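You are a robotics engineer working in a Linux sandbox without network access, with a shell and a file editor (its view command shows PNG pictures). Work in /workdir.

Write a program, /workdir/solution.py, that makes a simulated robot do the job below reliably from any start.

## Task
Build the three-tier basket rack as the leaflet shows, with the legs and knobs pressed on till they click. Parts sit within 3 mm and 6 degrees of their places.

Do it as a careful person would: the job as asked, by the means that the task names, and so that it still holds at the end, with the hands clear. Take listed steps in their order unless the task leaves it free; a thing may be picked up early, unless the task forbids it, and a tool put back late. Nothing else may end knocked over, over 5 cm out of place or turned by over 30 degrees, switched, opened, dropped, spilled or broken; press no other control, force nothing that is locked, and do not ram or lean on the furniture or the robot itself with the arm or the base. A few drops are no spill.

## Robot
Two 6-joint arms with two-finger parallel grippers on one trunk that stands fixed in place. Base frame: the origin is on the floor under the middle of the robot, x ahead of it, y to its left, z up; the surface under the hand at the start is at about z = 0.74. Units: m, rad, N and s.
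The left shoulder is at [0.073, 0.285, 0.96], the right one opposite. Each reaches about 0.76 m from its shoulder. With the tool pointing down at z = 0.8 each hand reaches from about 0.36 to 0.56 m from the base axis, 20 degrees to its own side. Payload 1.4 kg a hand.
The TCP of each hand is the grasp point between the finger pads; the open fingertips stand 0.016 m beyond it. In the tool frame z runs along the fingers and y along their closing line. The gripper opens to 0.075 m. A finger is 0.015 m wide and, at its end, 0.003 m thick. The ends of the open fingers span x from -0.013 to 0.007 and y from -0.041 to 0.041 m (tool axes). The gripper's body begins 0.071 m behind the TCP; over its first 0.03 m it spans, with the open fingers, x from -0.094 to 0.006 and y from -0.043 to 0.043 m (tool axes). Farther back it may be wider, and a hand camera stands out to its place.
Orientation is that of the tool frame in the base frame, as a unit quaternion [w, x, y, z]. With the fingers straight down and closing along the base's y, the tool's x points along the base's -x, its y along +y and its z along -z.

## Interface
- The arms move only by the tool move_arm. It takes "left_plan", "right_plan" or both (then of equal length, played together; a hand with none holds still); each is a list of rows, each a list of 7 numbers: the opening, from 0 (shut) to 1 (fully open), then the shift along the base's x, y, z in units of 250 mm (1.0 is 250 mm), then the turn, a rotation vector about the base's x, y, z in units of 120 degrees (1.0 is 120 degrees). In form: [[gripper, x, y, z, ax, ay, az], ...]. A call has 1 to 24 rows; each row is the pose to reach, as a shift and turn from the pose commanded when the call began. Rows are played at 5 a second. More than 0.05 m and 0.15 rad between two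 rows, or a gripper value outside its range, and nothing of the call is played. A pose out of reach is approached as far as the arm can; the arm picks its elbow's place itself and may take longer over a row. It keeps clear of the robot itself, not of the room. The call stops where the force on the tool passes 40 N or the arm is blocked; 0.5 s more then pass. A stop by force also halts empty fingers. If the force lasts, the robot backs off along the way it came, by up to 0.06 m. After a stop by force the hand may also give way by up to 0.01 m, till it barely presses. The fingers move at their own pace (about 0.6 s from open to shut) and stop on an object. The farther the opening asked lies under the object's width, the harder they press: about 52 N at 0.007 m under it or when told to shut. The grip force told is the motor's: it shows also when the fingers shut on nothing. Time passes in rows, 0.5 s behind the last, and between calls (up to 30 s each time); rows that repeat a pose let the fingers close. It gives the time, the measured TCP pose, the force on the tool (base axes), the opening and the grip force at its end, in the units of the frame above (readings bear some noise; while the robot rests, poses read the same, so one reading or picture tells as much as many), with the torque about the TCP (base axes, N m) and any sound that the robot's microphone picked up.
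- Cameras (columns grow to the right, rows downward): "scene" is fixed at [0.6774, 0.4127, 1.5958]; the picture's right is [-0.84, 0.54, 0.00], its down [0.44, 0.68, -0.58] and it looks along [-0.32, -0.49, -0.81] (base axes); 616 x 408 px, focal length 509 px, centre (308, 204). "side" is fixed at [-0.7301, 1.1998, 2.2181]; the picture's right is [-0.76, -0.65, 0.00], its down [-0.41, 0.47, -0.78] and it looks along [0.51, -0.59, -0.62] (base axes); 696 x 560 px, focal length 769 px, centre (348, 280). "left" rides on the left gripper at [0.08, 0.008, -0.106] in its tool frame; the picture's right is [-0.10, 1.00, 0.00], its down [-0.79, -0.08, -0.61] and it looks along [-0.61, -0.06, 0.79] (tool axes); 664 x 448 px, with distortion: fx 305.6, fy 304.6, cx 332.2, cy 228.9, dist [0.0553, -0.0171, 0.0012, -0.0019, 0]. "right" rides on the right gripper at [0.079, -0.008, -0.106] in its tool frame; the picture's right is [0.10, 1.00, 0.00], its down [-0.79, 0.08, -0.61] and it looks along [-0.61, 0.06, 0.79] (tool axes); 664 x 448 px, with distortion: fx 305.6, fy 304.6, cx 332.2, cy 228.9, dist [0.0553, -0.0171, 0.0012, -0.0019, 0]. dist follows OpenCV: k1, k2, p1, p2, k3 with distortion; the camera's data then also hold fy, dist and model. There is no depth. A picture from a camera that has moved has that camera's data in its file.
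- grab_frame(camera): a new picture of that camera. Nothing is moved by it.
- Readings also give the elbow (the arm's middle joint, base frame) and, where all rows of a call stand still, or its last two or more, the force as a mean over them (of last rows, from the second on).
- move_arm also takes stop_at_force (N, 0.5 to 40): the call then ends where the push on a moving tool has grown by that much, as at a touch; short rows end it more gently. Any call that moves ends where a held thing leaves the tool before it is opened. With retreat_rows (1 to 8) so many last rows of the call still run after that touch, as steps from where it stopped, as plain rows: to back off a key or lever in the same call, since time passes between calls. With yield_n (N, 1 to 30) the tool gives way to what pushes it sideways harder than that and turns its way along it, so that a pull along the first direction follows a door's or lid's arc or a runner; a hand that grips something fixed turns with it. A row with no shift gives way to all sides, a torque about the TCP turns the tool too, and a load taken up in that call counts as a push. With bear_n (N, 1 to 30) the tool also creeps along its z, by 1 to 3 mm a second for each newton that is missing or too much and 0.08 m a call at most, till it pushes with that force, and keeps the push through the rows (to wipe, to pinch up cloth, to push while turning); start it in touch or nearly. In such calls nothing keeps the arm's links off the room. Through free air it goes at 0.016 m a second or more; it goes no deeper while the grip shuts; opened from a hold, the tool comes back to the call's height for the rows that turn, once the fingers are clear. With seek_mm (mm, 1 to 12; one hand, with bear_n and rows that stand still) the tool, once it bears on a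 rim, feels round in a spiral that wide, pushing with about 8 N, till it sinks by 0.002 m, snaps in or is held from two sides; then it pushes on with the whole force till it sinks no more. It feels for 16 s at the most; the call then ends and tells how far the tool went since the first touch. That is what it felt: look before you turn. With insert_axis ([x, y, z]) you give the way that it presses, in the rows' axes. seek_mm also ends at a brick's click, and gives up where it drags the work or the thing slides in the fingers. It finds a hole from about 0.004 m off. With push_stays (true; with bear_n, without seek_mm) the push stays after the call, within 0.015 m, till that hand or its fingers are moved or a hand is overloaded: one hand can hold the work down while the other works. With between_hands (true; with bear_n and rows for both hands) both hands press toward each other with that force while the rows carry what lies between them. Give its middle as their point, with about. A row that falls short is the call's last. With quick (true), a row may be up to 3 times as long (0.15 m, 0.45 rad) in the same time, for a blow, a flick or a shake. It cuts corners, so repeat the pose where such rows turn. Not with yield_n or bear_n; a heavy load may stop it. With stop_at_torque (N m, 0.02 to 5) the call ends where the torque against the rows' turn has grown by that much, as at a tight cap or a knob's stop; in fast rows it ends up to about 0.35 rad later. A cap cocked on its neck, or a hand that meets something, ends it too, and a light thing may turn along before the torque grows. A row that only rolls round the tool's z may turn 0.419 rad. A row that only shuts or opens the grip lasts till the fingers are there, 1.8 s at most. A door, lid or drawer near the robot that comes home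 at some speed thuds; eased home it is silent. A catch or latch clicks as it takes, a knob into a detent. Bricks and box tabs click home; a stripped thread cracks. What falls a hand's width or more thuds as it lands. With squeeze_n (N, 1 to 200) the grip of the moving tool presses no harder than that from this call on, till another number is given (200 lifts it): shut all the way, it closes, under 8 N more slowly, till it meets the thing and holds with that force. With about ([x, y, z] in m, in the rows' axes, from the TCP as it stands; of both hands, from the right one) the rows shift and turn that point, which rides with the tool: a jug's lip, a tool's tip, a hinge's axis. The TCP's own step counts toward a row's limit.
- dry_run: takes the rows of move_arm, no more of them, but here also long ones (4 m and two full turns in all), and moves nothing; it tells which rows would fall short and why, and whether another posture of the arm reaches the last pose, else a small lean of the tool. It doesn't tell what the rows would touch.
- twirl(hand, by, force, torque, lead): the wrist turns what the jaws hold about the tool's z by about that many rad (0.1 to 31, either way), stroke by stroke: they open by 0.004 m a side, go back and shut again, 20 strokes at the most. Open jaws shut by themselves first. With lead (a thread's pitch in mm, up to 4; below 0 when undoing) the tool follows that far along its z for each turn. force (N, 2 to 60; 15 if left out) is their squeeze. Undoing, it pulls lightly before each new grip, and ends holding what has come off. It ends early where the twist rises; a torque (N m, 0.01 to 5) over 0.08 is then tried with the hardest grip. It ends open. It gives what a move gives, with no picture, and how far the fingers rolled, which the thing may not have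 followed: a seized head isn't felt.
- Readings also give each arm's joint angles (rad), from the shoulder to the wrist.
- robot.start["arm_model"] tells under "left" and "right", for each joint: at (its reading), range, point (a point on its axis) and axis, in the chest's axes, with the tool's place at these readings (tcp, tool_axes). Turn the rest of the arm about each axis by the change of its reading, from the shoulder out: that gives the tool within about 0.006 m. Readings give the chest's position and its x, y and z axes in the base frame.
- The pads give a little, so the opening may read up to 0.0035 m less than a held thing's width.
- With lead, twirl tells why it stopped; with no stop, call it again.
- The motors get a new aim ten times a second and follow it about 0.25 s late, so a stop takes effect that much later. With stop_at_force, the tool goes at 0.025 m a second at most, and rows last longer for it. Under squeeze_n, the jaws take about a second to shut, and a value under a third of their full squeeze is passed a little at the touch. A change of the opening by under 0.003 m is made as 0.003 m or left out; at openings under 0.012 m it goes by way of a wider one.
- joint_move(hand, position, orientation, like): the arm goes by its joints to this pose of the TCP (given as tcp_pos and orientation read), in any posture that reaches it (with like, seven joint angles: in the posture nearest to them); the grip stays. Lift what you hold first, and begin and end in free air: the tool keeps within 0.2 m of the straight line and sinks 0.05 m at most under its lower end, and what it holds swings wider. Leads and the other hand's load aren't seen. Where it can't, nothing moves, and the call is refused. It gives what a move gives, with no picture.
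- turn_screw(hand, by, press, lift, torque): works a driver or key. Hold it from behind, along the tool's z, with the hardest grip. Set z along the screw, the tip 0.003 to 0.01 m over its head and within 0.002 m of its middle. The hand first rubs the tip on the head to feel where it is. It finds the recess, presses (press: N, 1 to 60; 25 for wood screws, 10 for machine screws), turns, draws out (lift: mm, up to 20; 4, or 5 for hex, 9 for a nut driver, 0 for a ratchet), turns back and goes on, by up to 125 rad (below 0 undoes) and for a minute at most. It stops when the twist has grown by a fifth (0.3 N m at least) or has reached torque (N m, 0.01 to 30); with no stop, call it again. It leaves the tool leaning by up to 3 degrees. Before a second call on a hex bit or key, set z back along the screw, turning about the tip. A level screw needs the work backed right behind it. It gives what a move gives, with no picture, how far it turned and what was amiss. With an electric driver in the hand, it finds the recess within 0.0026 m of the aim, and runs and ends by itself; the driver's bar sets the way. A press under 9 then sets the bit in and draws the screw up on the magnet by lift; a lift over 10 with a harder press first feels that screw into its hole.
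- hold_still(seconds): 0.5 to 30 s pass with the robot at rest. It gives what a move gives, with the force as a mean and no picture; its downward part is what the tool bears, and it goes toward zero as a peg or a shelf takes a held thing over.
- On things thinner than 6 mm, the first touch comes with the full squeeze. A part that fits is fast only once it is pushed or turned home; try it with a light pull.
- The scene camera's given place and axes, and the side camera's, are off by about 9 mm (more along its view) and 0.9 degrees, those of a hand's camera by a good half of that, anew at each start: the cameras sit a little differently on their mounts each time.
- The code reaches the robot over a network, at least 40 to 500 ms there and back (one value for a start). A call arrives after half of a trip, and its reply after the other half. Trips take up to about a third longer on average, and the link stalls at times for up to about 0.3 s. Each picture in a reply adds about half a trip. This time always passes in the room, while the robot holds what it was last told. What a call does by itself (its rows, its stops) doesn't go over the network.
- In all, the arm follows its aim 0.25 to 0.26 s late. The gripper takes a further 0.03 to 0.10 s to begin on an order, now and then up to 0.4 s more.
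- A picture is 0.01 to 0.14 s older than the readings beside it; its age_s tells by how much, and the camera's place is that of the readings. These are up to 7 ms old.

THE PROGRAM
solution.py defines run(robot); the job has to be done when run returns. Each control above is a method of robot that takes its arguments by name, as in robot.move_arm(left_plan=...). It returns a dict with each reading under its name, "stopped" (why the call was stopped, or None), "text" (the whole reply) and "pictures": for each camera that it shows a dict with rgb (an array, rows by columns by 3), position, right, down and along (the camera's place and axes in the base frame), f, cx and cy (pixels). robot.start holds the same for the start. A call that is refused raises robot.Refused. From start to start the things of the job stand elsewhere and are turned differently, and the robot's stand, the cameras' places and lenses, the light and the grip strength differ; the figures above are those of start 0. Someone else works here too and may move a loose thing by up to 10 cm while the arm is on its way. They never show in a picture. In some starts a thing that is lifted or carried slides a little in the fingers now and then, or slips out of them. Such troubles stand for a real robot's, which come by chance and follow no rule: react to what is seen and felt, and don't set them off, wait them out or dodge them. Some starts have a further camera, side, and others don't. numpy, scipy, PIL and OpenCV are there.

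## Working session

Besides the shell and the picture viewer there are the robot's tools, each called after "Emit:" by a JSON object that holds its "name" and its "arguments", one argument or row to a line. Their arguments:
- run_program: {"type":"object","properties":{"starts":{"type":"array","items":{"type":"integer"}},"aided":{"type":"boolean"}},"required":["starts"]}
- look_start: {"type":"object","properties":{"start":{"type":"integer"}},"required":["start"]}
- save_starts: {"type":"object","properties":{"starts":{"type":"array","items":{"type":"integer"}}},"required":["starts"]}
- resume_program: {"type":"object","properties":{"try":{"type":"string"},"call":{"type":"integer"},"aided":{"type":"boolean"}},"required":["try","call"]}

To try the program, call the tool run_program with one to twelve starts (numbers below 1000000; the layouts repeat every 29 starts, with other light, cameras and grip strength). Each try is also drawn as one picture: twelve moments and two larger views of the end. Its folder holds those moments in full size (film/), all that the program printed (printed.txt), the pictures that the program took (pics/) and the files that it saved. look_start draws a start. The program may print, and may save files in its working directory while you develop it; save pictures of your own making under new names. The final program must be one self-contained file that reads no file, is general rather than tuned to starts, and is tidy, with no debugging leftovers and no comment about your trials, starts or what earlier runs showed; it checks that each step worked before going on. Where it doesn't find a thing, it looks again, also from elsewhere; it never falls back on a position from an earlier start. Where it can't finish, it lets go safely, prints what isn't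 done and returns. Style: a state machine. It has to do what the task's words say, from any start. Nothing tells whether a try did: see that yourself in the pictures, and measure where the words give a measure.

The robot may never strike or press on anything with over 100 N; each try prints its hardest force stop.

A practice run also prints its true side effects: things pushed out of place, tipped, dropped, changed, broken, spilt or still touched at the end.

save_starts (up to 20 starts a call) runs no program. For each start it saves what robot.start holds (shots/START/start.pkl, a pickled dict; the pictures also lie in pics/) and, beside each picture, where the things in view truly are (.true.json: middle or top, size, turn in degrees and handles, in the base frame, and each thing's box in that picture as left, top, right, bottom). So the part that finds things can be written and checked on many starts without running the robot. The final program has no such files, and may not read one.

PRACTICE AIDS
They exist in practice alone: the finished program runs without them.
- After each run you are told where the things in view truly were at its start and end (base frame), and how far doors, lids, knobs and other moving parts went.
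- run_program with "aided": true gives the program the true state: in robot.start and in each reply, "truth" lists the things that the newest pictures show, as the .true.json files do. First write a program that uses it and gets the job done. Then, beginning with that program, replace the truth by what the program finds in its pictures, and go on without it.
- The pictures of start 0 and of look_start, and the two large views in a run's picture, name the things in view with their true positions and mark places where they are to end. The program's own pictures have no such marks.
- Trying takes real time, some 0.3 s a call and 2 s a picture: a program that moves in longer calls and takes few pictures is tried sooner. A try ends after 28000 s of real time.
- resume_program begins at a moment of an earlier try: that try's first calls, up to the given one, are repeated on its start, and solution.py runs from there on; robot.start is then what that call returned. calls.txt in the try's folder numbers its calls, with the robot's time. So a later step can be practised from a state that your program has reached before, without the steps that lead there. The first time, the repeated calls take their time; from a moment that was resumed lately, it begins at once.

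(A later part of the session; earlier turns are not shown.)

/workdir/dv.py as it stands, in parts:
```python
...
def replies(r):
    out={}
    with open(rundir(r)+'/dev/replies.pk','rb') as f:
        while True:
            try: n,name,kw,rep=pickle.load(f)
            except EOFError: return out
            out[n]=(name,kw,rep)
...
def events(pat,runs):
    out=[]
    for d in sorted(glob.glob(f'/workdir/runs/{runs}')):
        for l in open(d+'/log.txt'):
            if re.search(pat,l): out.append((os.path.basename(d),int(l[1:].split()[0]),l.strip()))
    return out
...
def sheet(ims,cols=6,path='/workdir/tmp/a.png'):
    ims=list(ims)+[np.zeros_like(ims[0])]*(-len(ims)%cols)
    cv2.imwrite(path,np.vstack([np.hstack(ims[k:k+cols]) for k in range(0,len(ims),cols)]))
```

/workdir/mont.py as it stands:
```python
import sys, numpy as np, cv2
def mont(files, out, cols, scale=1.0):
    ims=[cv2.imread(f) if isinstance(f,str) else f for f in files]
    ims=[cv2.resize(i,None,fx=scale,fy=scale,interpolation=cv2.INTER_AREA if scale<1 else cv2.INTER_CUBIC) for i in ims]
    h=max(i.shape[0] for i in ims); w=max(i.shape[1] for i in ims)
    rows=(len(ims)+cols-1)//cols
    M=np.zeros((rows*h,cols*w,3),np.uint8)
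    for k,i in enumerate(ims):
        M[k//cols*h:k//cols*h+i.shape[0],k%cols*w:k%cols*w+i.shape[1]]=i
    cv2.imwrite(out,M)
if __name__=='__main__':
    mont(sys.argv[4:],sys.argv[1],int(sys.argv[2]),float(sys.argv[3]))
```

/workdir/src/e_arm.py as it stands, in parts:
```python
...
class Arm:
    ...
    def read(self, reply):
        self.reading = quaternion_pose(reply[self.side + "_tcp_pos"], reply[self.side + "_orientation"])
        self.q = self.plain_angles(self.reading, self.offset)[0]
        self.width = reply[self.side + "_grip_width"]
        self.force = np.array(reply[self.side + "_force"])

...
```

```bash
cd /workdir && cat src/f_kinds.py src/g_find.py src/a_geom.py
```

```text
# ---------------------------------------------------------------- what can be done with each kind of part

class Grasp:
    """A pinch: the tool's pose in the part's axes, the width between the pads, and how much it is disliked."""

    def __init__(self, tool, width, cost):
        self.tool, self.width, self.cost = tool, width, cost
        self.opening = min(width + 16 * MM, OPEN) * (width > 0)


class Kind:
    """A kind of part. It looks the same after `fold` turns about its z; `downs` are the sides that it can rest on;
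    `pinches` are (point, closing direction, width, cost) in mm, the point being where the pads' middles go."""

    def __init__(self, name, shape, fold, downs, pinches=(), depths=(3,)):
        self.name, self.shape, self.fold = name, shape, fold
        self.spins = poses(np.zeros(3), turns(np.arange(fold) * 2 * math.pi / fold, 2))
        self.rests = [self.resting(turn_onto(unit(np.array(down, float) + [1e-9, 0, 0]), -EZ)) for down in downs]
        self.skin = self.thinned(shape.edges(np.array([1.0, 0.5, 0.2]))[0], shape.radius / 9)
        self.grasps = [grasp for pinch in pinches for grasp in self.around(*pinch, depths)]
        self.tools = np.array([grasp.tool for grasp in self.grasps]).reshape(-1, 4, 4)
        self.costs = np.array([grasp.cost for grasp in self.grasps])

    def resting(self, axes):
        """The pose with these axes that touches the floor z = 0, its middle over the origin."""
        return pose(-(axes @ self.shape.middle) * [1, 1, 0] - (self.shape.corners @ axes[2]).min() * EZ, axes)

    @staticmethod
    def thinned(points, spacing):
        return points[np.unique((points / spacing).round(), axis=0, return_index=True)[1]]

    def around(self, point, closing, width, cost, depths):
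        """The grasps of one pinch from all the directions in which the open hand is clear of the part."""
        grasps = []
        for flip in (1,) if self.fold > 2 else (1, -1):
            y = flip * np.array(closing, float)
            for angle in np.arange(0, 360, 9) * DEG:
                z = rot(y * angle) @ -EZ if abs(y[2]) < 0.5 else rot(y * angle) @ EX
                axes = np.stack([cross(y, z), y, z], 1)
                for depth in depths:
                    tool = pose((point - axes @ [-2.0, 0, depth]) * MM, axes)
                    grasp = Grasp(tool, width * MM, cost + 0.03 * max(depth, 0))
                    tools = np.array([tool, tool @ pose(-0.012 * EZ), tool, tool])
                    openings = [grasp.opening, grasp.opening, grasp.width + 8 * MM, grasp.width + 3 * MM]
                    balls = gripper_balls(tools, np.array(openings))
                    room = self.shape.distance(balls.reshape(-1, 3)).reshape(4, -1) - HAND[:, 3]
                    if room[:3].min() > 2.5 * MM and room[3].min() > 0.5 * MM and room[0, HAND[:, 2] < -0.025].min() > 6 * MM:
                        grasps.append(grasp)
        return grasps

    def firm(self, grasp):
        """Whether enough of both pads bears on the part."""
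        pad = np.array([(x, 0, z) for x in range(-14, 6, 2) for z in range(-12, 12, 2) if x > z - 17]) * MM
        inside = [self.shape.distance(apply(grasp.tool, pad + side * (grasp.width / 2 - MM) * EY)) < 0 for side in (-1, 1)]
        return min(np.sum(inside, 1)) >= 12

    def level(self, place, like):
        """The pose, shifted and turned in the plane from like, that is nearest to place."""
        turn = rot(EZ * yaw_of(place @ inv(like)))
        shift = (apply(place, self.shape.middle) - apply(like, self.shape.middle)) * [1, 1, 0]
        middle = apply(like, self.shape.middle)
        return pose(middle + shift - turn @ middle, turn) @ like

    def alike(self, place, like):
        """Whether a fit that starts from either of two resting poses would end the same."""
        if self is LEG:
            return abs(place[:3, 2] @ like[:3, 2]) > 0.9
        return abs(place[2, 3] - like[2, 3]) < MM and np.linalg.norm(gap(self.nearest_spin(place, like), like)[3:]) < 0.45

    def nearest_spin(self, place, like):
        """The pose that looks the same as place and is turned least from like."""
        if self.fold > 2:
            return pose(place[:3, 3], turn_onto(like[:3, 2], place[:3, 2]) @ like[:3, :3])
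        options = place @ self.spins
        return options[(options[:, :3, :3] * like[:3, :3]).sum((1, 2)).argmax()]


BASKET = Kind("basket", basket_shape(), 2, [-EZ, EZ],
              [((93, y, 30), EX, 3, 0.2 + abs(y) / 60) for y in (-30, 0, 30)]
              + [((x, 63, 30), EY, 3, abs(x) / 100) for x in (-58, -32, 32, 58)])
DIVIDER = Kind("divider", divider_shape(), 2, [EY],
               [((0, 0, 34), EY, 3, 0), ((0, 0, 12), EY, 3, 0.5), ((0, 0, 23), EZ, 46, 1)]
               + [((42, 0, 17), EZ, 34, 1), ((42, 0, 20), EY, 3, 1)], (3, 10.5))
LEG = Kind("leg", leg_shape(), 36, [EX, -EZ],
           [((0, 0, z), EY, 20, cost) for z, cost in ((6, 0.8), (11, 0.1), (19, 0), (30, 0), (41, 0), (50, 0), (55, 0.8))], (2, 7, 10.5))
KNOB = Kind("knob", knob_shape(), 36, [-EZ, EX, EZ], [((0, 0, z), EY, 21.6, 0) for z in (6, 10, 13)], (2, 6.5, 9.5))
CUP = Kind("cup", cup_shape(), 1, [-EZ, EX, -EX, -EY, (0, 26, -7), (0, -8, 33)],
           [((0, -2, 25), EX, 58, 0), ((0, -16.5, 26), EY, 3, 0.1), ((0, -2, 11), EX, 58, 0.3), ((0, 0, 12), EY, 36, 0.3)])
HOLDER = Kind("holder", holder_shape(), 2, [-EZ])
POSTS = np.array([(x, y, 41.5) for x in (-90, 90) for y in (-60, 60)]) * MM
FLOOR = 5.9 * MM
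KIT = [(BASKET, "green", 1), (BASKET, "yellow", 1), (BASKET, "red", 1), (HOLDER, "wood", 1), (CUP, "blue", 2),
       (DIVIDER, "white", 3), (LEG, "white", 8), (KNOB, "black", 4)]


class Part(Body):
    """A thing of the kit that has been found."""

    def __init__(self, kind, colour, place, parent=None):
        super().__init__(kind.shape, colour, place, parent)
        self.kind = kind
        self.built = False
        self.score = self.credits = 0.0
        self.moves = 0
        self.distance = 1.0
        self.contents = [Part(DIVIDER, "white", pose((0, y * MM, 8 * MM)), self) for y in (-36, 0, 36) if kind is HOLDER]

    def credit(self, score):
        self.credits += max(score - 0.7, 0)

    def trust(self):
        """How sure it is that the part is there, from all the pictures that bore it out."""
        return 9.0 if self.built else self.parent.trust() if isinstance(self.parent, Part) else self.credits

    def middle(self):
        return apply(self.world(), self.shape.middle)


# ---------------------------------------------------------------- finding parts in a picture

BENCH_LOW, BENCH_HIGH = np.array([0.19, -0.78]), np.array([0.87, 0.62])
MADE_OUT = 0.55


def loose(shift, turn, lift=0.7 * MM, lean=0.2 * DEG):
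    """Standard deviations of a pose that is free mostly in the plane."""
    return np.array([shift, shift, lift, lean, lean, turn])


class Evidence:
    """How well one picture bears out a body at its pose."""

    def __init__(self, view, body, others):
        match = Match(view, body, others, False)
        self.shown = self.edges = self.fill = self.spill = self.score = 0.0
        if match.outer.sum() < 12:
            return
        relative = inv(view.world()) @ body.world()
        self.shown = len(match.points) / max(len(body.shape.in_sight(inv(relative)[:3, 3])[0]), 1)
        match.search(1.5)
        self.edges = np.average((np.abs(match.errors()) < 1.0) & (match.weights > 0), weights=0.4 + 0.6 * match.outer)
        pixels, normals = view.project(match.in_camera())[match.outer], match.normals[match.outer]
        like = view.likeness(body.colour)
        self.fill = (sample(like, pixels[:, None] - normals[:, None] * [[2], [3.5], [5]]) > 0).any(1).mean()
        self.spill = (sample(like, pixels[:, None] + normals[:, None] * [[2.5], [4]]) > 0.3).all(1).mean()
        self.score = 0.6 * self.edges + 0.4 * self.fill - 0.5 * self.spill + 0.08 * (body.kind is HOLDER)


def lattice(*steps):
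    """Nudges on a grid, given by (largest, step) in mm or degrees for each of the six axes, or 0 for none."""
    ticks = [np.arange(-step[0], step[0] + 0.01, step[1]) if step else [0.0] for step in steps]
    return np.stack(np.meshgrid(*ticks), -1).reshape(-1, 6) * ([MM] * 3 + [DEG] * 3)


def locate(view, bodies, free, others, searches, least=MADE_OUT):
    """Fit the bodies in several ways from the same start, and keep the fit that bears the first of them out best. A
    search is a reach in pixels, or a lattice of nudges to be tried on the first free node."""
    nodes, best = list(free), None
    priors = [node.place for node in nodes]
    for search in searches:
        spreads, reach = dict(free), search
        if not np.isscalar(search):
            spreads[nodes[0]], reach = np.maximum(free[nodes[0]], search.max(0) / 3), 3
            view.scan(bodies, others, nodes[0], search, spreads[nodes[0]])
        Fit([view], spreads, bodies, others, reach)
        seen = Evidence(view, bodies[0], others)
        if not best or seen.edges > best[0].edges + 0.04:
            best = seen, [node.place for node in nodes]
        for node, prior in zip(nodes, priors):
            node.place = prior
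        if best[0].edges > 0.76:
            break
    for node, place in zip(nodes, best[1] if best[0].edges >= least else priors):
        node.place = place
    return best[0]


LEG_SIDES = np.vstack([ring(0, 0, z * MM, (10 if z < 60 else 5.5) * MM, 14) for z in range(2, 72, 4)])
LEG_MOUTH = np.vstack([ring(0, 0, 0, radius * MM, 8) for radius in (1.5, 3.5)])
ROLLS = lattice((24, 2), (4, 4 / 3), 0, 0, 0, (8, 4))
NUDGES = lattice((4, 1), (4, 1), 0, 0, 0, (6, 2))


def shading(view, leg, others, nudges):
    """The poses of a lying leg for nudges along, across and round it, and how well the picture has each white on
    top, dark in the socket and not white beyond its outline."""
    eye = apply(inv(leg.place), view.world()[:3, 3])
    top = LEG_SIDES[unit(LEG_SIDES * [1, 1, 0]) @ leg.place[2, :3] > 0.4]
    top = top[(leg.shape.hit(eye, top - eye) > 1 - 1.5 * MM / np.linalg.norm(eye)) & view.unhidden(leg, top, others)]
    top = top[view.shown(apply(inv(view.world()) @ leg.place, top))[1]]
    rim, _, normals, outer = view.outline(leg, others)
    frame = flat_pose(*leg.middle(), math.atan2(leg.place[1, 2], leg.place[0, 2]))
    places = frame @ poses(nudges[:, :3], turns(nudges[:, 5], 2)) @ inv(frame) @ leg.place
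    if len(top) < 8 or outer.sum() < 16:
        return places, np.zeros(len(places))
    cameras = inv(view.world()) @ places

    def share(colour, points, aside=0):
        pixels = view.project(points @ np.swapaxes(cameras[:, :3, :3], 1, 2) + cameras[:, None, :3, 3]) + aside
        return (1 + sample(view.likeness(colour), pixels).mean(1)) / 2

    socket, stud = np.clip(np.array([-1, 1]) * unit(eye)[2] / 2 - 0.1, 0, 0.25)
    return places, (share("white", top) - share("white", rim[outer][::2], 2 * normals[outer][::2])
                    - socket * (1 - share("dark", LEG_MOUTH)) - stud * share("dark", LEG_MOUTH + leg.shape.high * EZ))


def settle(view, part, others, free, searches):
    """Fit a loose part to a picture. A lying leg has too faint an outline, and is fitted by its shading, both ways round."""
    if part.kind is not LEG or abs(part.place[2, 2]) > 0.5:
        return locate(view, [part] + part.contents, free, others, searches, 0)
    fits, priors = [], [node.place for node in free]
    for turn in (0, math.pi):
        part.place = pose(part.middle()) @ flat_pose(0, 0, 0, turn) @ pose(-part.middle()) @ part.place
        for _ in range(2):
            places, scores = shading(view, part, others, ROLLS)
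            part.place = places[(scores - 0.1 * np.abs(ROLLS) @ [1, 1, 0, 0, 0, 0.05]).argmax()]
        seen = locate(view, [part], {**free, part: np.minimum(free[part], loose(2 * MM, 3 * DEG))}, others, (3, NUDGES), 0)
        seen.score = 0.35 * seen.edges + 0.65 * shading(view, part, others, np.zeros((1, 6)))[1][0]
        fits.append((seen, [node.place for node in free]))
        for node, prior in zip(free, priors):
            node.place = prior
    seen, places = fits[int(fits[1][0].score > fits[0][0].score + 0.01)]
    for node, place in zip(free, places):
        node.place = place
    return seen


def unexplained(view, colour, known):
    """The likeness to a colour, without what the known bodies account for or may hide."""
    like = view.likeness(colour)
    for body in known:
        mask = view.silhouette(body.shape, body.world())
        if body.colour == colour:
            like[cv2.dilate(mask, disc(3)) > 0] = 0
        else:
            like[(mask > 0) & (like < 0)] *= 0.3
    return like


class Blob:
    """A patch of one colour, in a window of the picture that is scaled to suit a kind of part."""

    def __init__(self, view, kind, like, mask, floor):
        self.view, self.kind, self.floor = view, kind, floor
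        self.centre = np.array([columns.mean(), rows.mean()])
        self.point = view.point_at(self.centre, floor + min(kind.shape.middle[2], 0.02))
        if self.point is None or (self.point[:2] < BENCH_LOW).any() or (self.point[:2] > BENCH_HIGH).any():
            self.point = None
            return
        seen = apply(inv(view.world()), self.point)
        reach = kind.shape.radius * view.focus[0] * np.linalg.norm(seen) / seen[2] ** 2
        self.scale, self.rim = min(1.0, 36 / reach), disc(int(min(reach, 36) / 6) + 1)
        self.area = len(rows) * self.scale ** 2
        self.low = np.array([columns.min(), rows.min()]) - 1.5 * reach
        size = ((np.array([columns.max(), rows.max()]) + 1.5 * reach - self.low) * self.scale).astype(int)
        near = np.where(cv2.dilate(mask, disc(3)) > 0, like, np.minimum(like, 0))
        to_window = np.c_[np.eye(2) * self.scale, (0.5 - self.low) * self.scale - 0.5]
        self.like, self.unlike = (cv2.warpAffine(cv2.blur(np.maximum(sign * near, 0), (round(1 / self.scale),) * 2),
                                                 to_window, tuple(int(n) for n in size)) for sign in (1, -1))

    def drawn(self, place):
        return self.view.silhouette(self.kind.shape, place, self.scale, self.low, self.like.shape)

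    def slid(self, place, start, end):
        """The pose slid along its floor as from one pixel to another."""
        start, end = (self.view.point_at(pixel, self.point[2]) for pixel in (start, end))
        return None if start is None or end is None else pose(end - start) @ place

    def guess(self, rest, yaw):
        """The pose of this rest and yaw whose silhouette overlaps the patch best, and that overlap."""
        place = flat_pose(self.point[0], self.point[1], self.floor, yaw) @ rest
        for _ in range(2):
            mask = self.drawn(place)
            m = cv2.moments(mask * (self.like + self.unlike + 0.05))
            if m["m00"] < 3 or self.area < 0.15 * m["m00"]:
                return 0.0, place
            centre = self.low + np.array([m["m10"], m["m01"]]) / m["m00"] / self.scale
            place = self.slid(place, centre, self.centre)
            if place is None:
                return 0.0, place
        mask = self.drawn(place)
        wide = cv2.dilate(mask, self.rim)
        x, y, w, h = cv2.boundingRect(wide)
        if w < 3:
            return 0.0, place
        mask, wide = (a[y:y + h, x:x + w].astype(np.float32) for a in (mask, wide))
        inside, wrong, whole = (cv2.matchTemplate(a, b, cv2.TM_CCORR)
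                                for a, b in ((self.like, mask), (self.unlike, mask), (self.like, wide)))
        overlap = inside / (whole + wrong + 0.2 * (mask.sum() - inside - wrong) + 1)
        _, best, _, at = cv2.minMaxLoc(overlap)
        place = self.slid(place, self.centre, self.centre + (np.array(at) - [x, y]) / self.scale)
        return (0.0 if place is None else best), place

    def guesses(self, rests):
        if self.point is None:
            return []
        return [self.guess(rest, yaw) for rest in rests
                for yaw in np.arange(0, 2 * math.pi / (self.kind.fold if abs(rest[2, 2]) > 0.99 else 1), 15 * DEG)]


def floor_under(view, mask, known):
    """The level of the basket's floor, or else the bench, on which a patch of the picture lies."""
    pixel, floors = np.argwhere(mask).mean(0)[::-1], [TABLE]
    for basket in known:
        if basket.kind is BASKET and basket.world()[2, 2] > 0.99:
            floor = basket.world()[2, 3] + FLOOR
            point = view.point_at(pixel, floor + 8 * MM)
            if point is not None and (np.abs(apply(inv(basket.world()), point)[:2]) < POSTS[-1, :2]).all():
                floors.append(floor)
    return max(floors)


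def find(view, kind, colour, known, rests=None, free=None, least=0.7, level=TABLE):
    """The parts of a kind that a picture shows besides the known bodies, best first."""
    found = []
    like = unexplained(view, colour, known)
    if kind is HOLDER:
        like = np.maximum(like, cv2.morphologyEx(np.minimum(like, 1), cv2.MORPH_CLOSE, disc(14)))
    solid = cv2.morphologyEx((like > 0.3).astype(np.uint8), cv2.MORPH_CLOSE, disc(1))
    count, labels, stats, _ = cv2.connectedComponentsWithStats(solid)
    blobs = [(labels == k).astype(np.uint8) for k in range(1, count) if stats[k, 4] > 40]
    while blobs:
        blob = blobs.pop()
        floor = level if kind in (BASKET, HOLDER) else floor_under(view, blob, known)
        options = Blob(view, kind, like, blob, floor).guesses(rests or kind.rests)
        options.sort(key=lambda option: -option[0])
        tried, best = [], None
        for score, place in options:
            if score < max(0.4, options[0][0] - 0.18) or len(tried) == 4:
                break
            if any(kind.alike(place, other) for other in tried):
                continue
            tried.append(place)
            part = Part(kind, colour, place)
            seen = settle(view, part, known + found + part.contents, {part: loose(0.01, 0.2) if free is None else free},
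                          (12 if kind.shape.radius > 0.04 else 7,))
            part.score = seen.score - 0.1 * (1 - seen.shown) - 0.06 * (abs(place[2, 2] - kind.rests[0][2, 2]) > 0.1)
            if seen.shown > 0.4 and part.score > (best.score if best else least):
                part.distance = np.linalg.norm(part.middle() - view.world()[:3, 3]) / seen.shown ** 0.5
                part.place, best = kind.level(part.place, place) if free is None else part.place, part
        if best:
            found.append(best)
            taken = cv2.dilate(view.silhouette(kind.shape, best.place), disc(2)) > 0
            like[taken] = 0
            if (blob[taken] > 0).any() and blob[~taken].sum() > 0.25 * blob[taken].sum():
                blobs.append(blob * ~taken)
    return sorted(found, key=lambda part: -part.score)
import itertools
import math

import cv2
import numpy as np
from scipy import ndimage
from scipy.spatial import ConvexHull, cKDTree
from scipy.spatial.distance import cdist
from scipy.spatial.transform import Rotation

cv2.setNumThreads(1)
MM = 0.001
DEG = math.pi / 180
EX, EY, EZ = np.eye(3)


# ---------------------------------------------------------------- geometry

def unit(v):
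    return v / np.maximum(np.linalg.norm(v, axis=-1, keepdims=True), 1e-12)


def cross(a, b):
    a, b = np.asarray(a), np.asarray(b)
    return np.stack([a[..., 1] * b[..., 2] - a[..., 2] * b[..., 1], a[..., 2] * b[..., 0] - a[..., 0] * b[..., 2],
                     a[..., 0] * b[..., 1] - a[..., 1] * b[..., 0]], -1)


def rot(v):
    """Rotation matrix of a rotation vector."""
    x, y, z = v
    angle = math.sqrt(x * x + y * y + z * z)
    if angle < 1e-12:
        return np.eye(3)
    k = np.array([[0, -z, y], [z, 0, -x], [-y, x, 0]]) / angle
    return np.eye(3) + math.sin(angle) * k + (1 - math.cos(angle)) * k @ k


def rotvec(r):
    """Rotation vector of a rotation matrix."""
    v = np.array([r[2, 1] - r[1, 2], r[0, 2] - r[2, 0], r[1, 0] - r[0, 1]]) / 2
    s, c = math.sqrt(v @ v), (r[0, 0] + r[1, 1] + r[2, 2] - 1) / 2
    if s < 1e-6:
        return v if c > 0 else Rotation.from_matrix(r).as_rotvec()
    return v * (math.atan2(s, c) / s)


def pose(p=(0, 0, 0), r=None):
    t = np.eye(4)
    t[:3, 3] = p
    if r is not None:
        t[:3, :3] = r
    return t


def flat_pose(x, y, z, yaw):
    return pose((x, y, z), rot(EZ * yaw))


def inv(t):
    return pose(-t[:3, :3].T @ t[:3, 3], t[:3, :3].T)


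def apply(t, points):
    return np.asarray(points) @ t[:3, :3].T + t[:3, 3]


def nudge(t, d):
    """Pose t shifted by d[:3] and turned about its own origin by d[3:], both in its parent's axes."""
    return pose(t[:3, 3] + d[:3], rot(d[3:]) @ t[:3, :3])


def gap(a, b):
    """The nudge that takes pose b to pose a."""
    return np.concatenate([a[:3, 3] - b[:3, 3], rotvec(a[:3, :3] @ b[:3, :3].T)])


def yaw_of(t):
    return math.atan2(t[1, 0], t[0, 0])


def wrap(angle, period=2 * math.pi):
    return (angle + period / 2) % period - period / 2


def angle_between(a, b):
    return math.atan2(np.linalg.norm(cross(a, b)), np.dot(a, b))


def turn_onto(a, b):
    """The least rotation that takes direction a to direction b."""
    return rot(unit(cross(a, b)) * angle_between(a, b))


def quaternion_pose(position, q):
    return pose(position, Rotation.from_quat([q[1], q[2], q[3], q[0]]).as_matrix())




def turns(angle, axis):
    """Rotation matrices about the x, y or z axis (0, 1, 2) for an array of angles."""
    r = np.zeros(np.shape(angle) + (3, 3))
    i, j = (axis + 1) % 3, (axis + 2) % 3
    r[..., axis, axis] = 1
    r[..., i, i] = r[..., j, j] = np.cos(angle)
    r[..., j, i] = np.sin(angle)
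    r[..., i, j] = -r[..., j, i]
    return r


def poses(positions, rotations):
    t = np.zeros(np.broadcast_shapes(np.shape(positions)[:-1], np.shape(rotations)[:-2]) + (4, 4))
    t[..., :3, :3], t[..., :3, 3], t[..., 3, 3] = rotations, positions, 1
    return t
```

```bash
cd /workdir && cat dv.py lg.sh && ls runs | tail -12 && W=170 ./lg.sh 023_start17 | grep -n -i -E "peek|rack|isn't|plan|refound|Not done" | tail -40
```

```text
import pickle,glob,time,os,sys
for f in sorted(glob.glob('/workdir/src/[a-w]_*.py'))+['/workdir/src/z_dev.py']: exec(compile(open(f).read(),f,'exec'))
sys.path.insert(0,'/workdir')
from mont import mont
def rundir(r): return sorted(glob.glob(f'/workdir/runs/{r}*'),key=len)[0]
def replies(r):
    out={}
    with open(rundir(r)+'/dev/replies.pk','rb') as f:
        while True:
            try: n,name,kw,rep=pickle.load(f)
            except EOFError: return out
            out[n]=(name,kw,rep)
class Replay:
    def __init__(s,r):
        s.rep=replies(r); s.start=pickle.load(open(rundir(r)+'/dev/start.pk','rb')); s.Refused=Exception
    def __getattr__(s,name):
        def call(**kw):
            if DEV['calls'] not in s.rep: raise SystemExit('replay over')
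            n,k,rep=s.rep[DEV['calls']]
            if n!=name or (name=='grab_frame' and k!=kw): raise SystemExit(f'replay diverged at {DEV["calls"]}: {n} vs {name}')
            return dict(rep,pictures={c:dict(p,rgb=cv2.imdecode(p['rgb'],1)) for c,p in rep['pictures'].items()})
        return call
def load(r,call,name='*'):
    os.makedirs('/workdir/tmp/d',exist_ok=True)
    f=sorted(glob.glob(rundir(r)+f'/dev/s{call:04d}_{name}.pk'),key=os.path.getmtime)[0]
    return restore(f,Recorder(Replay(r)))
def scatter(pts,xr,yr,title='',size=(330,230)):
    im=np.full((size[1],size[0],3),255,np.uint8); P=lambda x,y:(int((x-xr[0])/(xr[1]-xr[0])*size[0]),int((yr[1]-y)/(yr[1]-yr[0])*size[1]))
    for y in np.linspace(*yr,7)[1:-1]: cv2.line(im,P(xr[0],y),P(xr[1],y),(225,225,225),1); cv2.putText(im,f'{y:.3g}',P(xr[0],y),0,.35,(0,0,0),1)
    for x in np.linspace(*xr,5)[1:-1]: cv2.putText(im,f'{x:.2g}',(P(x,0)[0],size[1]-3),0,.35,(0,0,0),1)
    C=dict(r=(0,0,255),b=(255,0,0),g=(0,160,0),y=(0,200,220),k=(0,0,0))
    for x,y,c,m in pts: cv2.drawMarker(im,P(x,y),C[c],cv2.MARKER_DIAMOND if m else cv2.MARKER_TILTED_CROSS,6,1)
    cv2.putText(im,title,(40,12),0,.4,(0,0,0),1); cv2.rectangle(im,(0,0),(size[0]-1,size[1]-1),(0,0,0),1); return im
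def pic(r,call,R={}):
    if r not in R: R.clear(); R[r]=replies(r)
    return cv2.imdecode(list(R[r][call][2]['pictures'].values())[0]['rgb'],1)[...,::-1].copy()
def topmap(job,extra=(),k=5):
    W=job.world; h=np.logical_and.accumulate(W.unknown,2).sum(2)
    im=np.full(h.shape+(3,),255,np.uint8); im[W.cleanness<=0]=(200,230,255); im[h>0]=np.stack([200-h*9]*3,-1)[h>0]
    im=cv2.resize(im[::-1,::-1],None,fx=k,fy=k,interpolation=cv2.INTER_NEAREST)
    P=lambda p:np.stack([(BENCH_HIGH[1]-p[...,1])/CELL*k+k/2,(BENCH_HIGH[0]-p[...,0])/CELL*k+k/2],-1).astype(np.int32)
    C=dict(green=(0,160,0),yellow=(0,200,230),red=(0,0,220),blue=(255,0,0),white=(255,0,255),black=(0,0,0),wood=(40,90,150))
    for b in W.bodies(): cv2.polylines(im,[cv2.convexHull(P(apply(b.world(),b.shape.corners)))],True,C[b.colour],1)
    cv2.polylines(im,[cv2.convexHull(P(apply(job.foreman.site.world(),BASKET.shape.corners)))],True,(255,255,0),1)
    for a in W.arms: cv2.circle(im,tuple(int(v) for v in P(a.foot)),int(.6/CELL*k),(200,200,0),1)
    cv2.line(im,tuple(int(v) for v in P(np.array([W.near,1]))),tuple(int(v) for v in P(np.array([W.near,-1]))),(0,128,0),1)
    for p in extra: cv2.circle(im,tuple(int(v) for v in P(np.asarray(p))),2,(0,0,255),-1)
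    return im
import re
def events(pat,runs):
    out=[]
    for d in sorted(glob.glob(f'/workdir/runs/{runs}')):
        for l in open(d+'/log.txt'):
            if re.search(pat,l): out.append((os.path.basename(d),int(l[1:].split()[0]),l.strip()))
    return out
_RC={}
class CachedReplay(Replay):
    def __init__(s,r):
        if r not in _RC: _RC.clear(); _RC[r]=Replay(r)
        s.__dict__.update(_RC[r].__dict__)
def rerun(r,call,quiet=True):
    """run again the state that was active at this call; returns job, last view, exception"""
    fs=[f for f in sorted(glob.glob(rundir(r)+'/dev/s[0-9]*.pk'),key=lambda f:(os.path.basename(f)[:5],os.path.getmtime(f))) if int(os.path.basename(f)[1:5])<call]
    job,state=restore(fs[-1],Recorder(CachedReplay(r))); views=[]; look=job.rig.look
    def spy(arm):
        v=look(arm); v.fixed=v.world(); views.append(v); return v
    job.rig.look=spy; import io; DEV['log']=io.StringIO() if quiet else None; err=None
    try: state()
    except (Trouble,SystemExit) as e: err=e
    job.text=DEV['log'].getvalue() if quiet else ''; DEV['log']=None
    return job,views,err
def crop(v,bodies,centre,others=(),half=60,size=200,text=''):
    u=v.project(apply(inv(v.world()),centre)); s=size/2/half
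    M=np.array([[s,0,size/2-s*u[0]],[0,s,size/2-s*u[1]]]); im=cv2.warpAffine(v.rgb[...,::-1].astype(np.uint8),M,(size,size),flags=cv2.INTER_CUBIC)
    for b in bodies:
        for p in v.outline(b,list(others))[1][::2]: cv2.circle(im,tuple(int(x*16) for x in M@[*p,1]),9,(255,0,255),-1,cv2.LINE_AA,4)
    cv2.putText(im,text,(2,11),0,.38,(0,0,255),1,cv2.LINE_AA); return im
def sheet(ims,cols=6,path='/workdir/tmp/a.png'):
    ims=list(ims)+[np.zeros_like(ims[0])]*(-len(ims)%cols)
    cv2.imwrite(path,np.vstack([np.hstack(ims[k:k+cols]) for k in range(0,len(ims),cols)]))
#!/bin/bash
# lg.sh RUN [from-call] [to-call]
awk -v a=${2:-0} -v b=${3:-99999} '{n=substr($1,2)+0} n>=a && n<=b' runs/$1*/log.txt | grep -v "  sag \|STATE \|blocking \[\]" | sed 's/array//g; s/  */ /g; s/\[ /[/g; s/ [0-9]*c\]/]/' | cut -c1-${W:-190}
022_start25
022_start26
022_start27
022_start28
023_start17
023_start18
023_start20
023_start23
023_start24
023_start3
023_start5
023_start8
190:[278 674s] PRINT the green basket isn't where it was
191:[281 680s] refound 0 0.8434668872292634 [-0.04 -0.06 0. 0. -0. 0.01]
192:[281 680s] PLAN yellow basket l c0.0 at[290. 336. 1071.] tilt12 -> SEAT l c0.4 at[406. 4. 871.] tilt36 grasp [36. 62. 30.] [-0.59 0. -0.8 ]
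194:[285 687s] peek [45, 94, 0, 31, 12, 16, 0, 15]
196:[287 692s] rack shown 0.02 score 0.26 edges 0.20 [([0., 0., 0., 0., 0., 0.]), ([0., 0., 0., 0., 0., 0.])]
197:[287 692s] PRINT the green basket isn't where it was
198:[290 698s] refound 0 0.8428692029524592 [0.05 0.02 0. 0. -0. -0.09]
200:[290 698s] PLAN yellow basket l c0.0 at[292. 337. 1070.] tilt13 -> spot l c0.4 at[504. 427. 770.] tilt36 grasp [36. 62. 30.] [-0.59 -0. -0.8 ]
204:[295 711s] PLAN yellow basket l c0.0 at[508. 429. 782.] tilt37 -> SEAT l c0.4 at[406. 4. 871.] tilt36 grasp [35. 62. 29.] [-0.59 -0. -0.81]
206:[299 719s] peek [44, 94, 1, 32, 13, 16, 0, 15]
208:[301 724s] rack shown 0.00 score 0.00 edges 0.00 [([0., 0., 0., 0., 0., 0.]), ([0., 0., 0., 0., 0., 0.])]
209:[302 727s] PRINT the green basket isn't where it was
210:[305 733s] refound 0 0.8324754097031326 [-0.03 -0. 0. 0. -0. 0.03]
211:[305 733s] PLAN yellow basket l c0.0 at[291. 337. 1070.] tilt13 -> SEAT l c0.4 at[406. 4. 871.] tilt37 grasp [36. 62. 30.] [-0.6 0. -0.8]
213:[309 740s] peek [43, 94, 1, 32, 13, 16, 0, 14]
215:[311 745s] rack shown 0.00 score 0.00 edges 0.00 [([0., 0., 0., 0., 0., 0.]), ([0., 0., 0., 0., 0., 0.])]
216:[311 745s] PRINT the green basket isn't where it was
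217:[314 751s] refound 0 0.8391446712238793 [0.01 -0.01 0. 0. -0. -0.05]
219:[314 751s] PLAN yellow basket l c0.0 at[291. 337. 1070.] tilt13 -> spot l c1.3 at[507. 429. 770.] tilt37 grasp [36. 62. 30.] [-0.6 -0. -0.8]
223:[319 764s] PLAN yellow basket l c0.0 at[513. 433. 785.] tilt38 -> SEAT l c0.4 at[406. 4. 871.] tilt36 grasp [35. 62. 29.] [-0.59 -0. -0.81]
225:[323 771s] peek [43, 94, 1, 33, 14, 16, 0, 12]
227:[325 776s] rack shown 0.00 score 0.00 edges 0.00 [([0., 0., 0., 0., 0., 0.]), ([0., 0., 0., 0., 0., 0.])]
228:[325 776s] PRINT the green basket isn't where it was
229:[328 782s] refound 0 0.847972526982428 [-0.03 0. 0. 0. -0. 0.08]
230:[328 782s] PLAN yellow basket l c0.0 at[290. 337. 1073.] tilt13 -> SEAT l c0.4 at[406. 4. 871.] tilt37 grasp [36. 62. 30.] [-0.6 -0. -0.8]
232:[332 790s] peek [43, 94, 1, 32, 14, 16, 0, 12]
234:[334 794s] rack shown 0.00 score 0.00 edges 0.00 [([0., 0., 0., 0., 0., 0.]), ([0., 0., 0., 0., 0., 0.])]
235:[334 794s] PRINT the green basket isn't where it was
236:[337 801s] refound 0 0.8364139116614364 [0.03 0.02 0. 0. -0. -0.02]
238:[337 801s] PLAN yellow basket l c0.0 at[289. 335. 1072.] tilt13 -> spot l c1.0 at[525. 404. 770.] tilt37 grasp [36. 62. 30.] [-0.6 -0. -0.8]
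242:[342 814s] PLAN yellow basket l c0.0 at[531. 406. 784.] tilt38 -> SEAT l c0.4 at[406. 4. 871.] tilt36 grasp [35. 62. 29.] [-0.59 -0. -0.8 ]
244:[346 822s] peek [43, 94, 1, 32, 14, 16, 0, 11]
246:[348 827s] rack shown 0.00 score 0.00 edges 0.00 [([0., 0., 0., 0., 0., 0.]), ([0., 0., 0., 0., 0., 0.])]
247:[348 827s] PRINT the green basket isn't where it was
248:[351 833s] refound 0 0.8421834075299423 [-0.03 -0.04 0. 0. -0. -0. ]
249:[351 833s] PLAN yellow basket l c0.0 at[289. 337. 1071.] tilt13 -> SEAT l c0.4 at[406. 4. 871.] tilt37 grasp [35. 62. 30.] [-0.6 -0. -0.8]
251:[355 840s] peek [44, 94, 1, 32, 14, 16, 0, 11]
253:[357 845s] rack shown 0.00 score 0.00 edges 0.00 [([0., 0., 0., 0., 0., 0.]), ([0., 0., 0., 0., 0., 0.])]
254:[358 848s] PRINT the green basket isn't where it was
258:[367 868s] PRINT Not done: yellow basket, white divider, white leg, white leg, white leg, white leg, red basket, white divider, black knob, black knob, black knob, black 
```

```bash
cd /workdir && cat sim.py src/z_dev.py
```

```text
exec(open('sv.py').read())
import io
SR=np.random.default_rng(0)
def draw(self,arm,path,opening,shake):
    arm.q=np.array(path[-1]); arm.aim=arm.q-arm.sag
    if opening is not None and not arm.held: arm.opening=arm.width=min(opening,OPEN)
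    arm.update(); ST['len']+=length_of(path)
Rig.draw=draw
def grip(self,arm,opening): arm.opening=arm.width=opening
Rig.grip=grip
def push(self,arm,q,point,force,shake=0): self.clicks+=np.linalg.norm(force)>10
Rig.push=push
Rig.look=lambda self,arm:None
_close=Hands.close
def close(self,arm,part,grasp,place):
    self.rig.grip=lambda a,o: setattr(a,'width',grasp.width); _close(self,arm,part,grasp,place); del self.rig.grip
Hands.close=close
Hands.find_held=lambda s,v,a:True
Hands.sight=lambda s,a,seat=None,held=True:None
Hands.peek=lambda s,a,seat:None
Hands.check=lambda s,a,p,seat:True
Scout.focus=lambda s,a,p:None
def search(s):
    for p in s.world.parts: p.credits=1
Scout.search=search
Scout.observe=lambda s,v:None
class OK: edges=score=shown=1
locate=lambda *a:OK
_rake=Hands.rake
def rake(self,stroke):
    part=stroke.at; _rake(self,stroke)
    d=(stroke.tools[2]-stroke.tools[1])[:3,3]*SR.uniform(0.5,0.9)
    m=part.middle(); part.place=pose(m+d)@flat_pose(0,0,0,SR.normal(0,0.2))@pose(-m)@part.place; part.credits=1; self.world.parts.append(part)
Hands.rake=rake
ST={}
def perturb(job,n):
    W=job.world
    for _ in range(n):
        p=job.foreman.loose_parts()[SR.integers(len(job.foreman.loose_parts()))]; old=p.place
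        for _ in range(100):
            a=SR.uniform(0,6.28); m=apply(old,p.shape.middle); p.place=pose(m+SR.uniform(.03,.1)*np.array([math.cos(a),math.sin(a),0]))@flat_pose(0,0,0,SR.normal(0,0.5))@pose(-m)@old
            pts=apply(p.place,floor_points(p.kind))
            if W.bare(pts).all() and pts[:,0].min()>W.near and min(np.linalg.norm((p.middle()-a.foot)[:2]) for a in W.arms)<.69 and all(cdist(pts[:,:2],apply(o.world(),floor_points(o.kind))[:,:2]).min()>.014 for o in W.parts if o is not p): break
        else: p.place=old
def simulate(S,seed=0,verbose=False):
    global SR,print
    job=true_world(S); SR=np.random.default_rng(seed+S); job.looks=0; job.troubles=job.detours=0
    if seed: perturb(job,4)
    RANDOM.bit_generator.state=np.random.default_rng(seed).bit_generator.state
    ST.update(len=0); out=io.StringIO(); DEV['log']=out; t0=time.process_time()
    say=print; print=lambda *a: log('PRINT',*a)
    import signal
    def late(*a): raise TimeoutError
    signal.signal(signal.SIGALRM,late); signal.alarm(int(os.environ.get('CAP',270)))
    try: job.run(job.decide)
    except Exception: log('CRASH',traceback.format_exc())
    signal.alarm(0); print=say; L=out.getvalue().split('\n'); open(f'tmp/sim_{S}_{seed}.txt','w').write(out.getvalue())
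    P=[l for l in L if ' PLAN ' in l]; pr=[l.split('PRINT ')[1] for l in L if 'PRINT' in l]
    mx=max([float(x[1:]) for l in P if 'SEAT' in l for x in l.split('SEAT')[1].split()[1:2]]+[0])
    print(S,seed,'site',job.foreman.site.place[:2,3],'aside',sum(' spot ' in l for l in P)-1,'rake',sum('RAKE' in l for l in P),'pass',sum('pass' in l for l in P),'maxput',mx,f'cpu {time.process_time()-t0:.0f}','CRASH'*('CRASH' in out.getvalue()),[p[:60] for p in dict.fromkeys(pr) if p!='The rack is built.'],flush=True)
    return job
if __name__=='__main__':
    for S in eval(sys.argv[1]): simulate(S,int(sys.argv[2]) if len(sys.argv)>2 else 0)


# ---------------------------------------------------------------- DEV
import pickle, gzip, os, time, sys, traceback, glob
np.set_printoptions(precision=2, suppress=True, linewidth=170)
S6 = np.array([1e3] * 3 + [57.3] * 3)
DEV = dict(calls=0, t0=time.time(), log=None, replies=[], simt=0.0, shown=0)


def log(*a):
    line = f"[{DEV['calls']} {DEV['simt']:.0f}s {time.process_time():.0f}c] " + " ".join(str(x) for x in a)
    if DEV["log"]:
        DEV["log"].write(line + "\n"); DEV["log"].flush()
    else:
        print(line)


def describe(plan):
    def one(s):
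        return f"{s.arm.side[0]} c{s.cost:.1f} at{s.tool[:3,3]*1e3//1} tilt{angle_between(-EZ,s.tool[:3,2])/DEG:.0f}"
    g = plan.take.grasp
    if not plan.put:
        t = plan.take
        return log("PLAN RAKE", t.at.kind.name, t.at.middle()[:2] * 1e3 // 1, one(t), f"roll{t.q[5]/DEG:.0f} pull{np.linalg.norm(t.tools[2]-t.tools[1])*1e3:.0f} beyond{np.linalg.norm((apply(t.tool,EZ*.014)-t.at.middle())[:2])*1e3:.0f}")
    log("PLAN", plan.take.at.colour, plan.take.at.kind.name, one(plan.take), "->", "pass " + one(plan.give) + " " + one(plan.receive) + " ->" if plan.give else "",
        "SEAT" if plan.put.at.parent else "spot", one(plan.put), "grasp", g.tool[:3, 3] * 1e3 // 1, g.tool[:3, 2])


def drawn(v, bodies, s=1.5, others=()):
    im = cv2.resize(v.rgb[..., ::-1].astype(np.uint8), None, fx=s, fy=s, interpolation=cv2.INTER_CUBIC)
    for b in bodies:
        P, u, n, o = v.outline(b, list(bodies) + list(others))
        for p, k in zip(u, o):
            cv2.circle(im, (int(((p[0] + .5) * s - .5) * 16), int(((p[1] + .5) * s - .5) * 16)), 11, (255, 0, 255) if k else (255, 255, 0), -1, cv2.LINE_AA, 4)
    return im


def show(view, bodies, others=()):
    if DEV.get("dir"):
        DEV["shown"] += 1
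        cv2.imwrite(f"{DEV['dir']}/v{DEV['calls']:04d}_{DEV['shown']}.jpg", drawn(view, bodies, 1.5, others))


def constants():
    out = {"TRUNK": TRUNK, "PALM": PALM}
    for k in (BASKET, DIVIDER, LEG, KNOB, CUP, HOLDER):
        out["K" + k.name] = k; out["S" + k.name] = k.shape
    return out


class Saver(pickle.Pickler):
    def persistent_id(self, obj):
        if isinstance(obj, Recorder): return "robot"
        if isinstance(obj, type) and obj.__module__ == Node.__module__: return "T" + obj.__name__
        if isinstance(obj, Grasp):
            for k in (BASKET, DIVIDER, LEG, KNOB, CUP):
                if any(obj is g for g in k.grasps): return ("G", k.name, obj.tool.tobytes(), obj.width)
        if isinstance(obj, (Kind, Shape)):
            return next(n for n, c in constants().items() if c is obj)
        return None


class Loader(pickle.Unpickler):
    def persistent_load(self, pid):
        if pid == "robot": return self.robot
        if isinstance(pid, tuple):
            tool = np.frombuffer(pid[2]).reshape(4, 4).copy()
            return next((g for g in constants()["K" + pid[1]].grasps if np.allclose(g.tool, tool, atol=1e-6)), Grasp(tool, pid[3], 0))
        if pid[0] == "T" and pid != "TRUNK": return globals()[pid[1:]]
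        return constants()[pid]


def checkpoint(job, state):
    log("STATE", state.__name__)
    if DEV.get("dir"):
        field, job.world.field = job.world.field, None
        pairs, job.mover.planner.pairs = job.mover.planner.pairs, {}
        with gzip.open(f"{DEV['dir']}/s{DEV['calls']:04d}_{state.__name__}.pk", "wb", 1) as f:
            Saver(f).dump((job, state.__name__, RANDOM.bit_generator.state, DEV["calls"]))
        job.world.field, job.mover.planner.pairs = field, pairs


def restore(path, robot):
    loader = Loader(gzip.open(path)); loader.robot = robot
    job, name, RANDOM.bit_generator.state, DEV["calls"] = loader.load()
    for k, v in dict(stuck=[], reserved=[], costs={}).items(): job.foreman.__dict__.setdefault(k, v)
    for p in job.world.bodies(): p.__dict__.setdefault('moves', 0)
    return job, getattr(job, name)


class Recorder:
    def __init__(self, robot):
        self.robot, self.start = robot, robot.start
        self.Refused = getattr(robot, "Refused", Exception)

    def __getattr__(self, name):
        def call(**kw):
            DEV["calls"] += 1
            reply = getattr(self.robot, name)(**kw)
            DEV["simt"] = reply.get("time", DEV["simt"])
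            if DEV.get("dir"):
                with open(f"{DEV['dir']}/replies.pk", "ab") as f:
                    light = dict(reply, pictures={c: dict(p, rgb=cv2.imencode(".png", p["rgb"], [cv2.IMWRITE_PNG_COMPRESSION, 1])[1]) for c, p in (reply.get("pictures") or {}).items()})
                    pickle.dump((DEV["calls"], name, kw, light), f)
            if name != "grab_frame":
                odd = [l for l in reply["text"].split("\n") if l.strip() and not l.startswith(("left_", "right_", "time", "chest", "left ", "right "))]
                if odd: log("  TEXT", " | ".join(odd)[:400])
            return reply
        return call


def run(robot):
    os.makedirs("dev", exist_ok=True)
    DEV["dir"] = "dev"; DEV["log"] = open("log.txt", "w")
    rec = Recorder(robot)
    pickle.dump(robot.start, open("dev/start.pk", "wb"))
    global print
    say = print
    print = lambda *a: (log("PRINT", *a), say(*a))
    try:
        if RESUME:
            job, state = restore(RESUME, rec)
            state = getattr(job, RESUME_STATE) if RESUME_STATE else state
        else:
            job = Job(rec); state = job.survey
        job.run(state)
    except SystemExit:
        pass
    except Exception:
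        log(traceback.format_exc()); say(traceback.format_exc()[-600:])
    say("calls", DEV["calls"], "sim", DEV["simt"], "cpu", round(time.process_time()), "real", round(time.time() - DEV["t0"]))
```

```bash
cd /workdir && cat > t13.py <<'EOF'
exec(open('dv.py').read())
ims=[]
for r in ['023_start17','023_start20','023_start3','023_start5']:
    ev=events(r'peek',r)
    c=ev[0][1]
    print(ev[0][2][:100], [e[2][:80] for e in ev[1:2]])
    R=replies(r)
    k=[n for n in range(c+1,c+5) if R[n][0]=='grab_frame'][0]
    ims.append(cv2.imdecode(list(R[k][2]['pictures'].values())[0]['rgb'],1)[...,::-1])
sheet([cv2.resize(i,None,fx=.8,fy=.8) for i in ims],2)
EOF
python3 t13.py; grep -h "peek" runs/02[23]*/log.txt | cut -c1-100 | head -50; sed -n 1,307p src/d_vision.py | sed -n 1,140p
```

```text
[267 650s 41c] peek [46, 94, 1, 33, 13, 16, 0, 14] ['[276 669s 42c] peek [45, 95, 0, 32, 13, 16, 0, 15]']
[447 967s 59c] peek [201, 66, 156, 246, 374, 796, 550, 406] ['[620 1324s 76c] peek [131, 381, 415, 579, 355, 101, 91, 58]']
[255 543s 43c] peek [156, 151, 621, 463, 476] ['[428 904s 63c] peek [210, 396, 434, 598, 369, 139, 119, 73]']
[228 517s 48c] peek [267, 71, 190, 268, 538, 840, 577] ['[389 868s 61c] peek [124, 338, 382, 506, 212, 42, 22, 23]']
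[267 650s 41c] peek [46, 94, 1, 33, 13, 16, 0, 14]
[276 669s 42c] peek [45, 95, 0, 32, 13, 16, 0, 15]
[285 687s 42c] peek [45, 94, 0, 31, 12, 16, 0, 15]
[299 719s 43c] peek [44, 94, 1, 32, 13, 16, 0, 15]
[309 740s 44c] peek [43, 94, 1, 32, 13, 16, 0, 14]
[323 771s 44c] peek [43, 94, 1, 33, 14, 16, 0, 12]
[332 790s 45c] peek [43, 94, 1, 32, 14, 16, 0, 12]
[346 822s 46c] peek [43, 94, 1, 32, 14, 16, 0, 11]
[355 840s 47c] peek [44, 94, 1, 32, 14, 16, 0, 11]
[294 718s 51c] peek [142, 8, 22, 68, 203, 612, 396, 349]
[433 1042s 64c] peek [244, 485, 547, 765, 359, 321, 236, 194]
[447 967s 59c] peek [201, 66, 156, 246, 374, 796, 550, 406]
[620 1324s 76c] peek [131, 381, 415, 579, 355, 101, 91, 58]
[716 1601s 145c] peek [77, 54, 117, 224, 218, 738, 510]
[437 958s 86c] peek [137, 35, 39, 53, 241, 530, 392, 355]
[617 1316s 104c] peek [566, 708, 855]
[255 543s 43c] peek [156, 151, 621, 463, 476]
[428 904s 63c] peek [210, 396, 434, 598, 369, 139, 119, 73]
[228 517s 48c] peek [267, 71, 190, 268, 538, 840, 577]
[389 868s 61c] peek [124, 338, 382, 506, 212, 42, 22, 23]


# ---------------------------------------------------------------- vision

class Node:
    """A pose, given in its parent's axes or, without a parent, in the base frame."""

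    def __init__(self, place, parent=None):
        self.place, self.parent = place, parent

    def world(self):
        return self.place if self.parent is None else self.parent.world() @ self.place

    def chain(self):
        return [self] + (self.parent.chain() if self.parent else [])

    def attach(self, parent):
        world = self.world()
        self.place, self.parent = world if parent is None else inv(parent.world()) @ world, parent


class Body(Node):
    """A shape of one colour at a pose."""

    def __init__(self, shape, colour, place, parent=None):
        super().__init__(place, parent)
        self.shape, self.colour = shape, colour


def sample(image, pixels):
    pixels = pixels.astype(np.float32)
    return cv2.remap(image, pixels[..., 0], pixels[..., 1], cv2.INTER_LINEAR, borderMode=cv2.BORDER_REPLICATE)


def disc(radius):
    return cv2.getStructuringElement(cv2.MORPH_ELLIPSE, (2 * radius + 1, 2 * radius + 1))


def camera_pose(picture):
    axes = np.array([picture["right"], picture["down"], picture["along"]]).T
    return pose(picture["position"], Rotation.from_matrix(axes).as_matrix())


class View(Node):
    """One picture with its camera's pose and lens."""

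    def __init__(self, picture, place, parent=None):
        super().__init__(place, parent)
        self.rgb = np.asarray(picture["rgb"], np.float32)
        self.height, self.width = self.rgb.shape[:2]
        self.focus = np.array([picture["f"], picture.get("fy", picture["f"])])
        self.centre = np.array([picture["cx"], picture["cy"]]) - 0.5
        self.lens = np.array(picture.get("dist", np.zeros(5)))
        self.open = np.ones((self.height, self.width), np.float32)
        self.table = np.array([150.0, 147.0, 128.0], np.float32)
        self.maps = {}

    def project(self, points):
        """Pixels of points given in the camera's axes."""
        z = np.maximum(points[..., 2], 1e-3)
        x, y = np.clip(points[..., 0] / z, -1.6, 1.6), np.clip(points[..., 1] / z, -1.6, 1.6)
        k1, k2, p1, p2, _ = self.lens
        r2 = x * x + y * y
        k = 1 + k1 * r2 + k2 * r2 * r2
        return np.stack([x * k + 2 * p1 * x * y + p2 * (r2 + 2 * x * x),
                         y * k + p1 * (r2 + 2 * y * y) + 2 * p2 * x * y], -1) * self.focus + self.centre

    def ray(self, pixel):
        """The direction, in the base frame, in which a pixel looks."""
        d = np.append((pixel - self.centre) / self.focus, 1.0)
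        for _ in range(4):
            d[:2] += (pixel - self.project(d)) / self.focus
        return self.world()[:3, :3] @ d

    def shown(self, points):
        """Pixels of points given in the camera's axes, and which of them lie in the free part of the picture."""
        pixels = self.project(points)
        ok = (points[..., 2] > 0.015) & (pixels > 3).all(-1) & (pixels < [self.width - 4, self.height - 4]).all(-1)
        at = pixels[ok].round().astype(int)
        ok[ok] = self.open[at[:, 1], at[:, 0]] > 0
        return pixels, ok

    def silhouette(self, shape, place, scale=1.0, origin=(0, 0), size=None):
        """The mask that a shape at a pose in the base frame covers, in a scaled window of the picture."""
        mask = np.zeros(size or (self.height, self.width), np.uint8)
        points = apply(inv(self.world()) @ place, shape.corners)
        pixels = ((self.project(points) - origin + 0.5) * scale - 0.5) * 16
        start = 0
        for piece in shape.pieces:
            part = slice(start, start + len(piece))
            start += len(piece)
            if points[part, 2].max() > 0.015:
                cv2.fillConvexPoly(mask, cv2.convexHull(pixels[part].astype(np.int32)), 1, cv2.LINE_8, 4)
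        return mask

    def cover(self, bodies, margin):
        """Leave out what these bodies hide."""
        for body in bodies:
            self.open[cv2.dilate(self.silhouette(body.shape, body.world()), disc(margin)) > 0] = 0

    def cover_balls(self, centres, radii):
        for centre, radius in zip(apply(inv(self.world()), centres), radii):
            sin = min(radius / np.linalg.norm(centre), 0.99)
            rim = ring(0, 0, math.sqrt(1 - sin * sin), sin) @ turn_onto(EZ, centre).T
            if rim[:, 2].max() > 0.5:
                cv2.fillConvexPoly(self.open, cv2.convexHull(self.project(rim).astype(np.int32)), 0)

    def point_at(self, pixel, z):
        """Where a pixel's ray meets the level z, or None."""
        eye, ray = self.world()[:3, 3], self.ray(np.asarray(pixel, float))
        return eye + ray * (z - eye[2]) / ray[2] if ray[2] * (z - eye[2]) > 1e-3 else None

    def table_colour(self):
        """The most common colour where the bench should be, or None if too little of it shows."""
        x, y = np.meshgrid(np.arange(0.26, 0.62, 0.005), np.arange(-0.5, 0.4, 0.005))
        grid = np.stack([x.ravel(), y.ravel(), np.full(x.size, TABLE)], 1)
        pixels, ok = self.shown(apply(inv(self.world()), grid))
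        if ok.sum() < 800:
            return None
        colours = np.log(sample(cv2.GaussianBlur(self.rgb, (0, 0), 1), pixels[ok][None])[0] + 3)
        hues = colours - colours.mean(1, keepdims=True)
        hue = np.array([0.05, 0.04, -0.09])
        for limit in (0.15, 0.08, 0.04, 0.03):
            near = np.linalg.norm(hues - hue, axis=1) < limit
            if near.sum() < 300:
                return None
            hue = np.median(hues[near], 0)
        return np.exp(np.median(colours[near], 0)) - 3

    def channels(self):
        """Light, blueness and redness, all 0 for the bench's colour, and the first two for the bench nearby."""
        if "channels" not in self.maps:
            r, g, b = cv2.split(np.log(cv2.GaussianBlur(self.rgb, (0, 0), 0.8) / self.table + 0.06) - 0.058)
            light, blue, red = (r + g + b) / 3, b - (r + g) / 2, r - g
            small = [cv2.resize(c, None, fx=0.25, fy=0.25, interpolation=cv2.INTER_AREA)
                     for c in (light, blue, red, self.open)]
            local = [np.zeros_like(small[0])] * 2
            for limit in (0.045, 0.03, 0.022):
                bench = ((np.abs(small[1] - local[1]) < limit) & (np.abs(small[2]) < 0.04) & (small[3] > 0.9)
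                         & (np.abs(small[0] - local[0]) < 8 * limit)).astype(np.float32)
```

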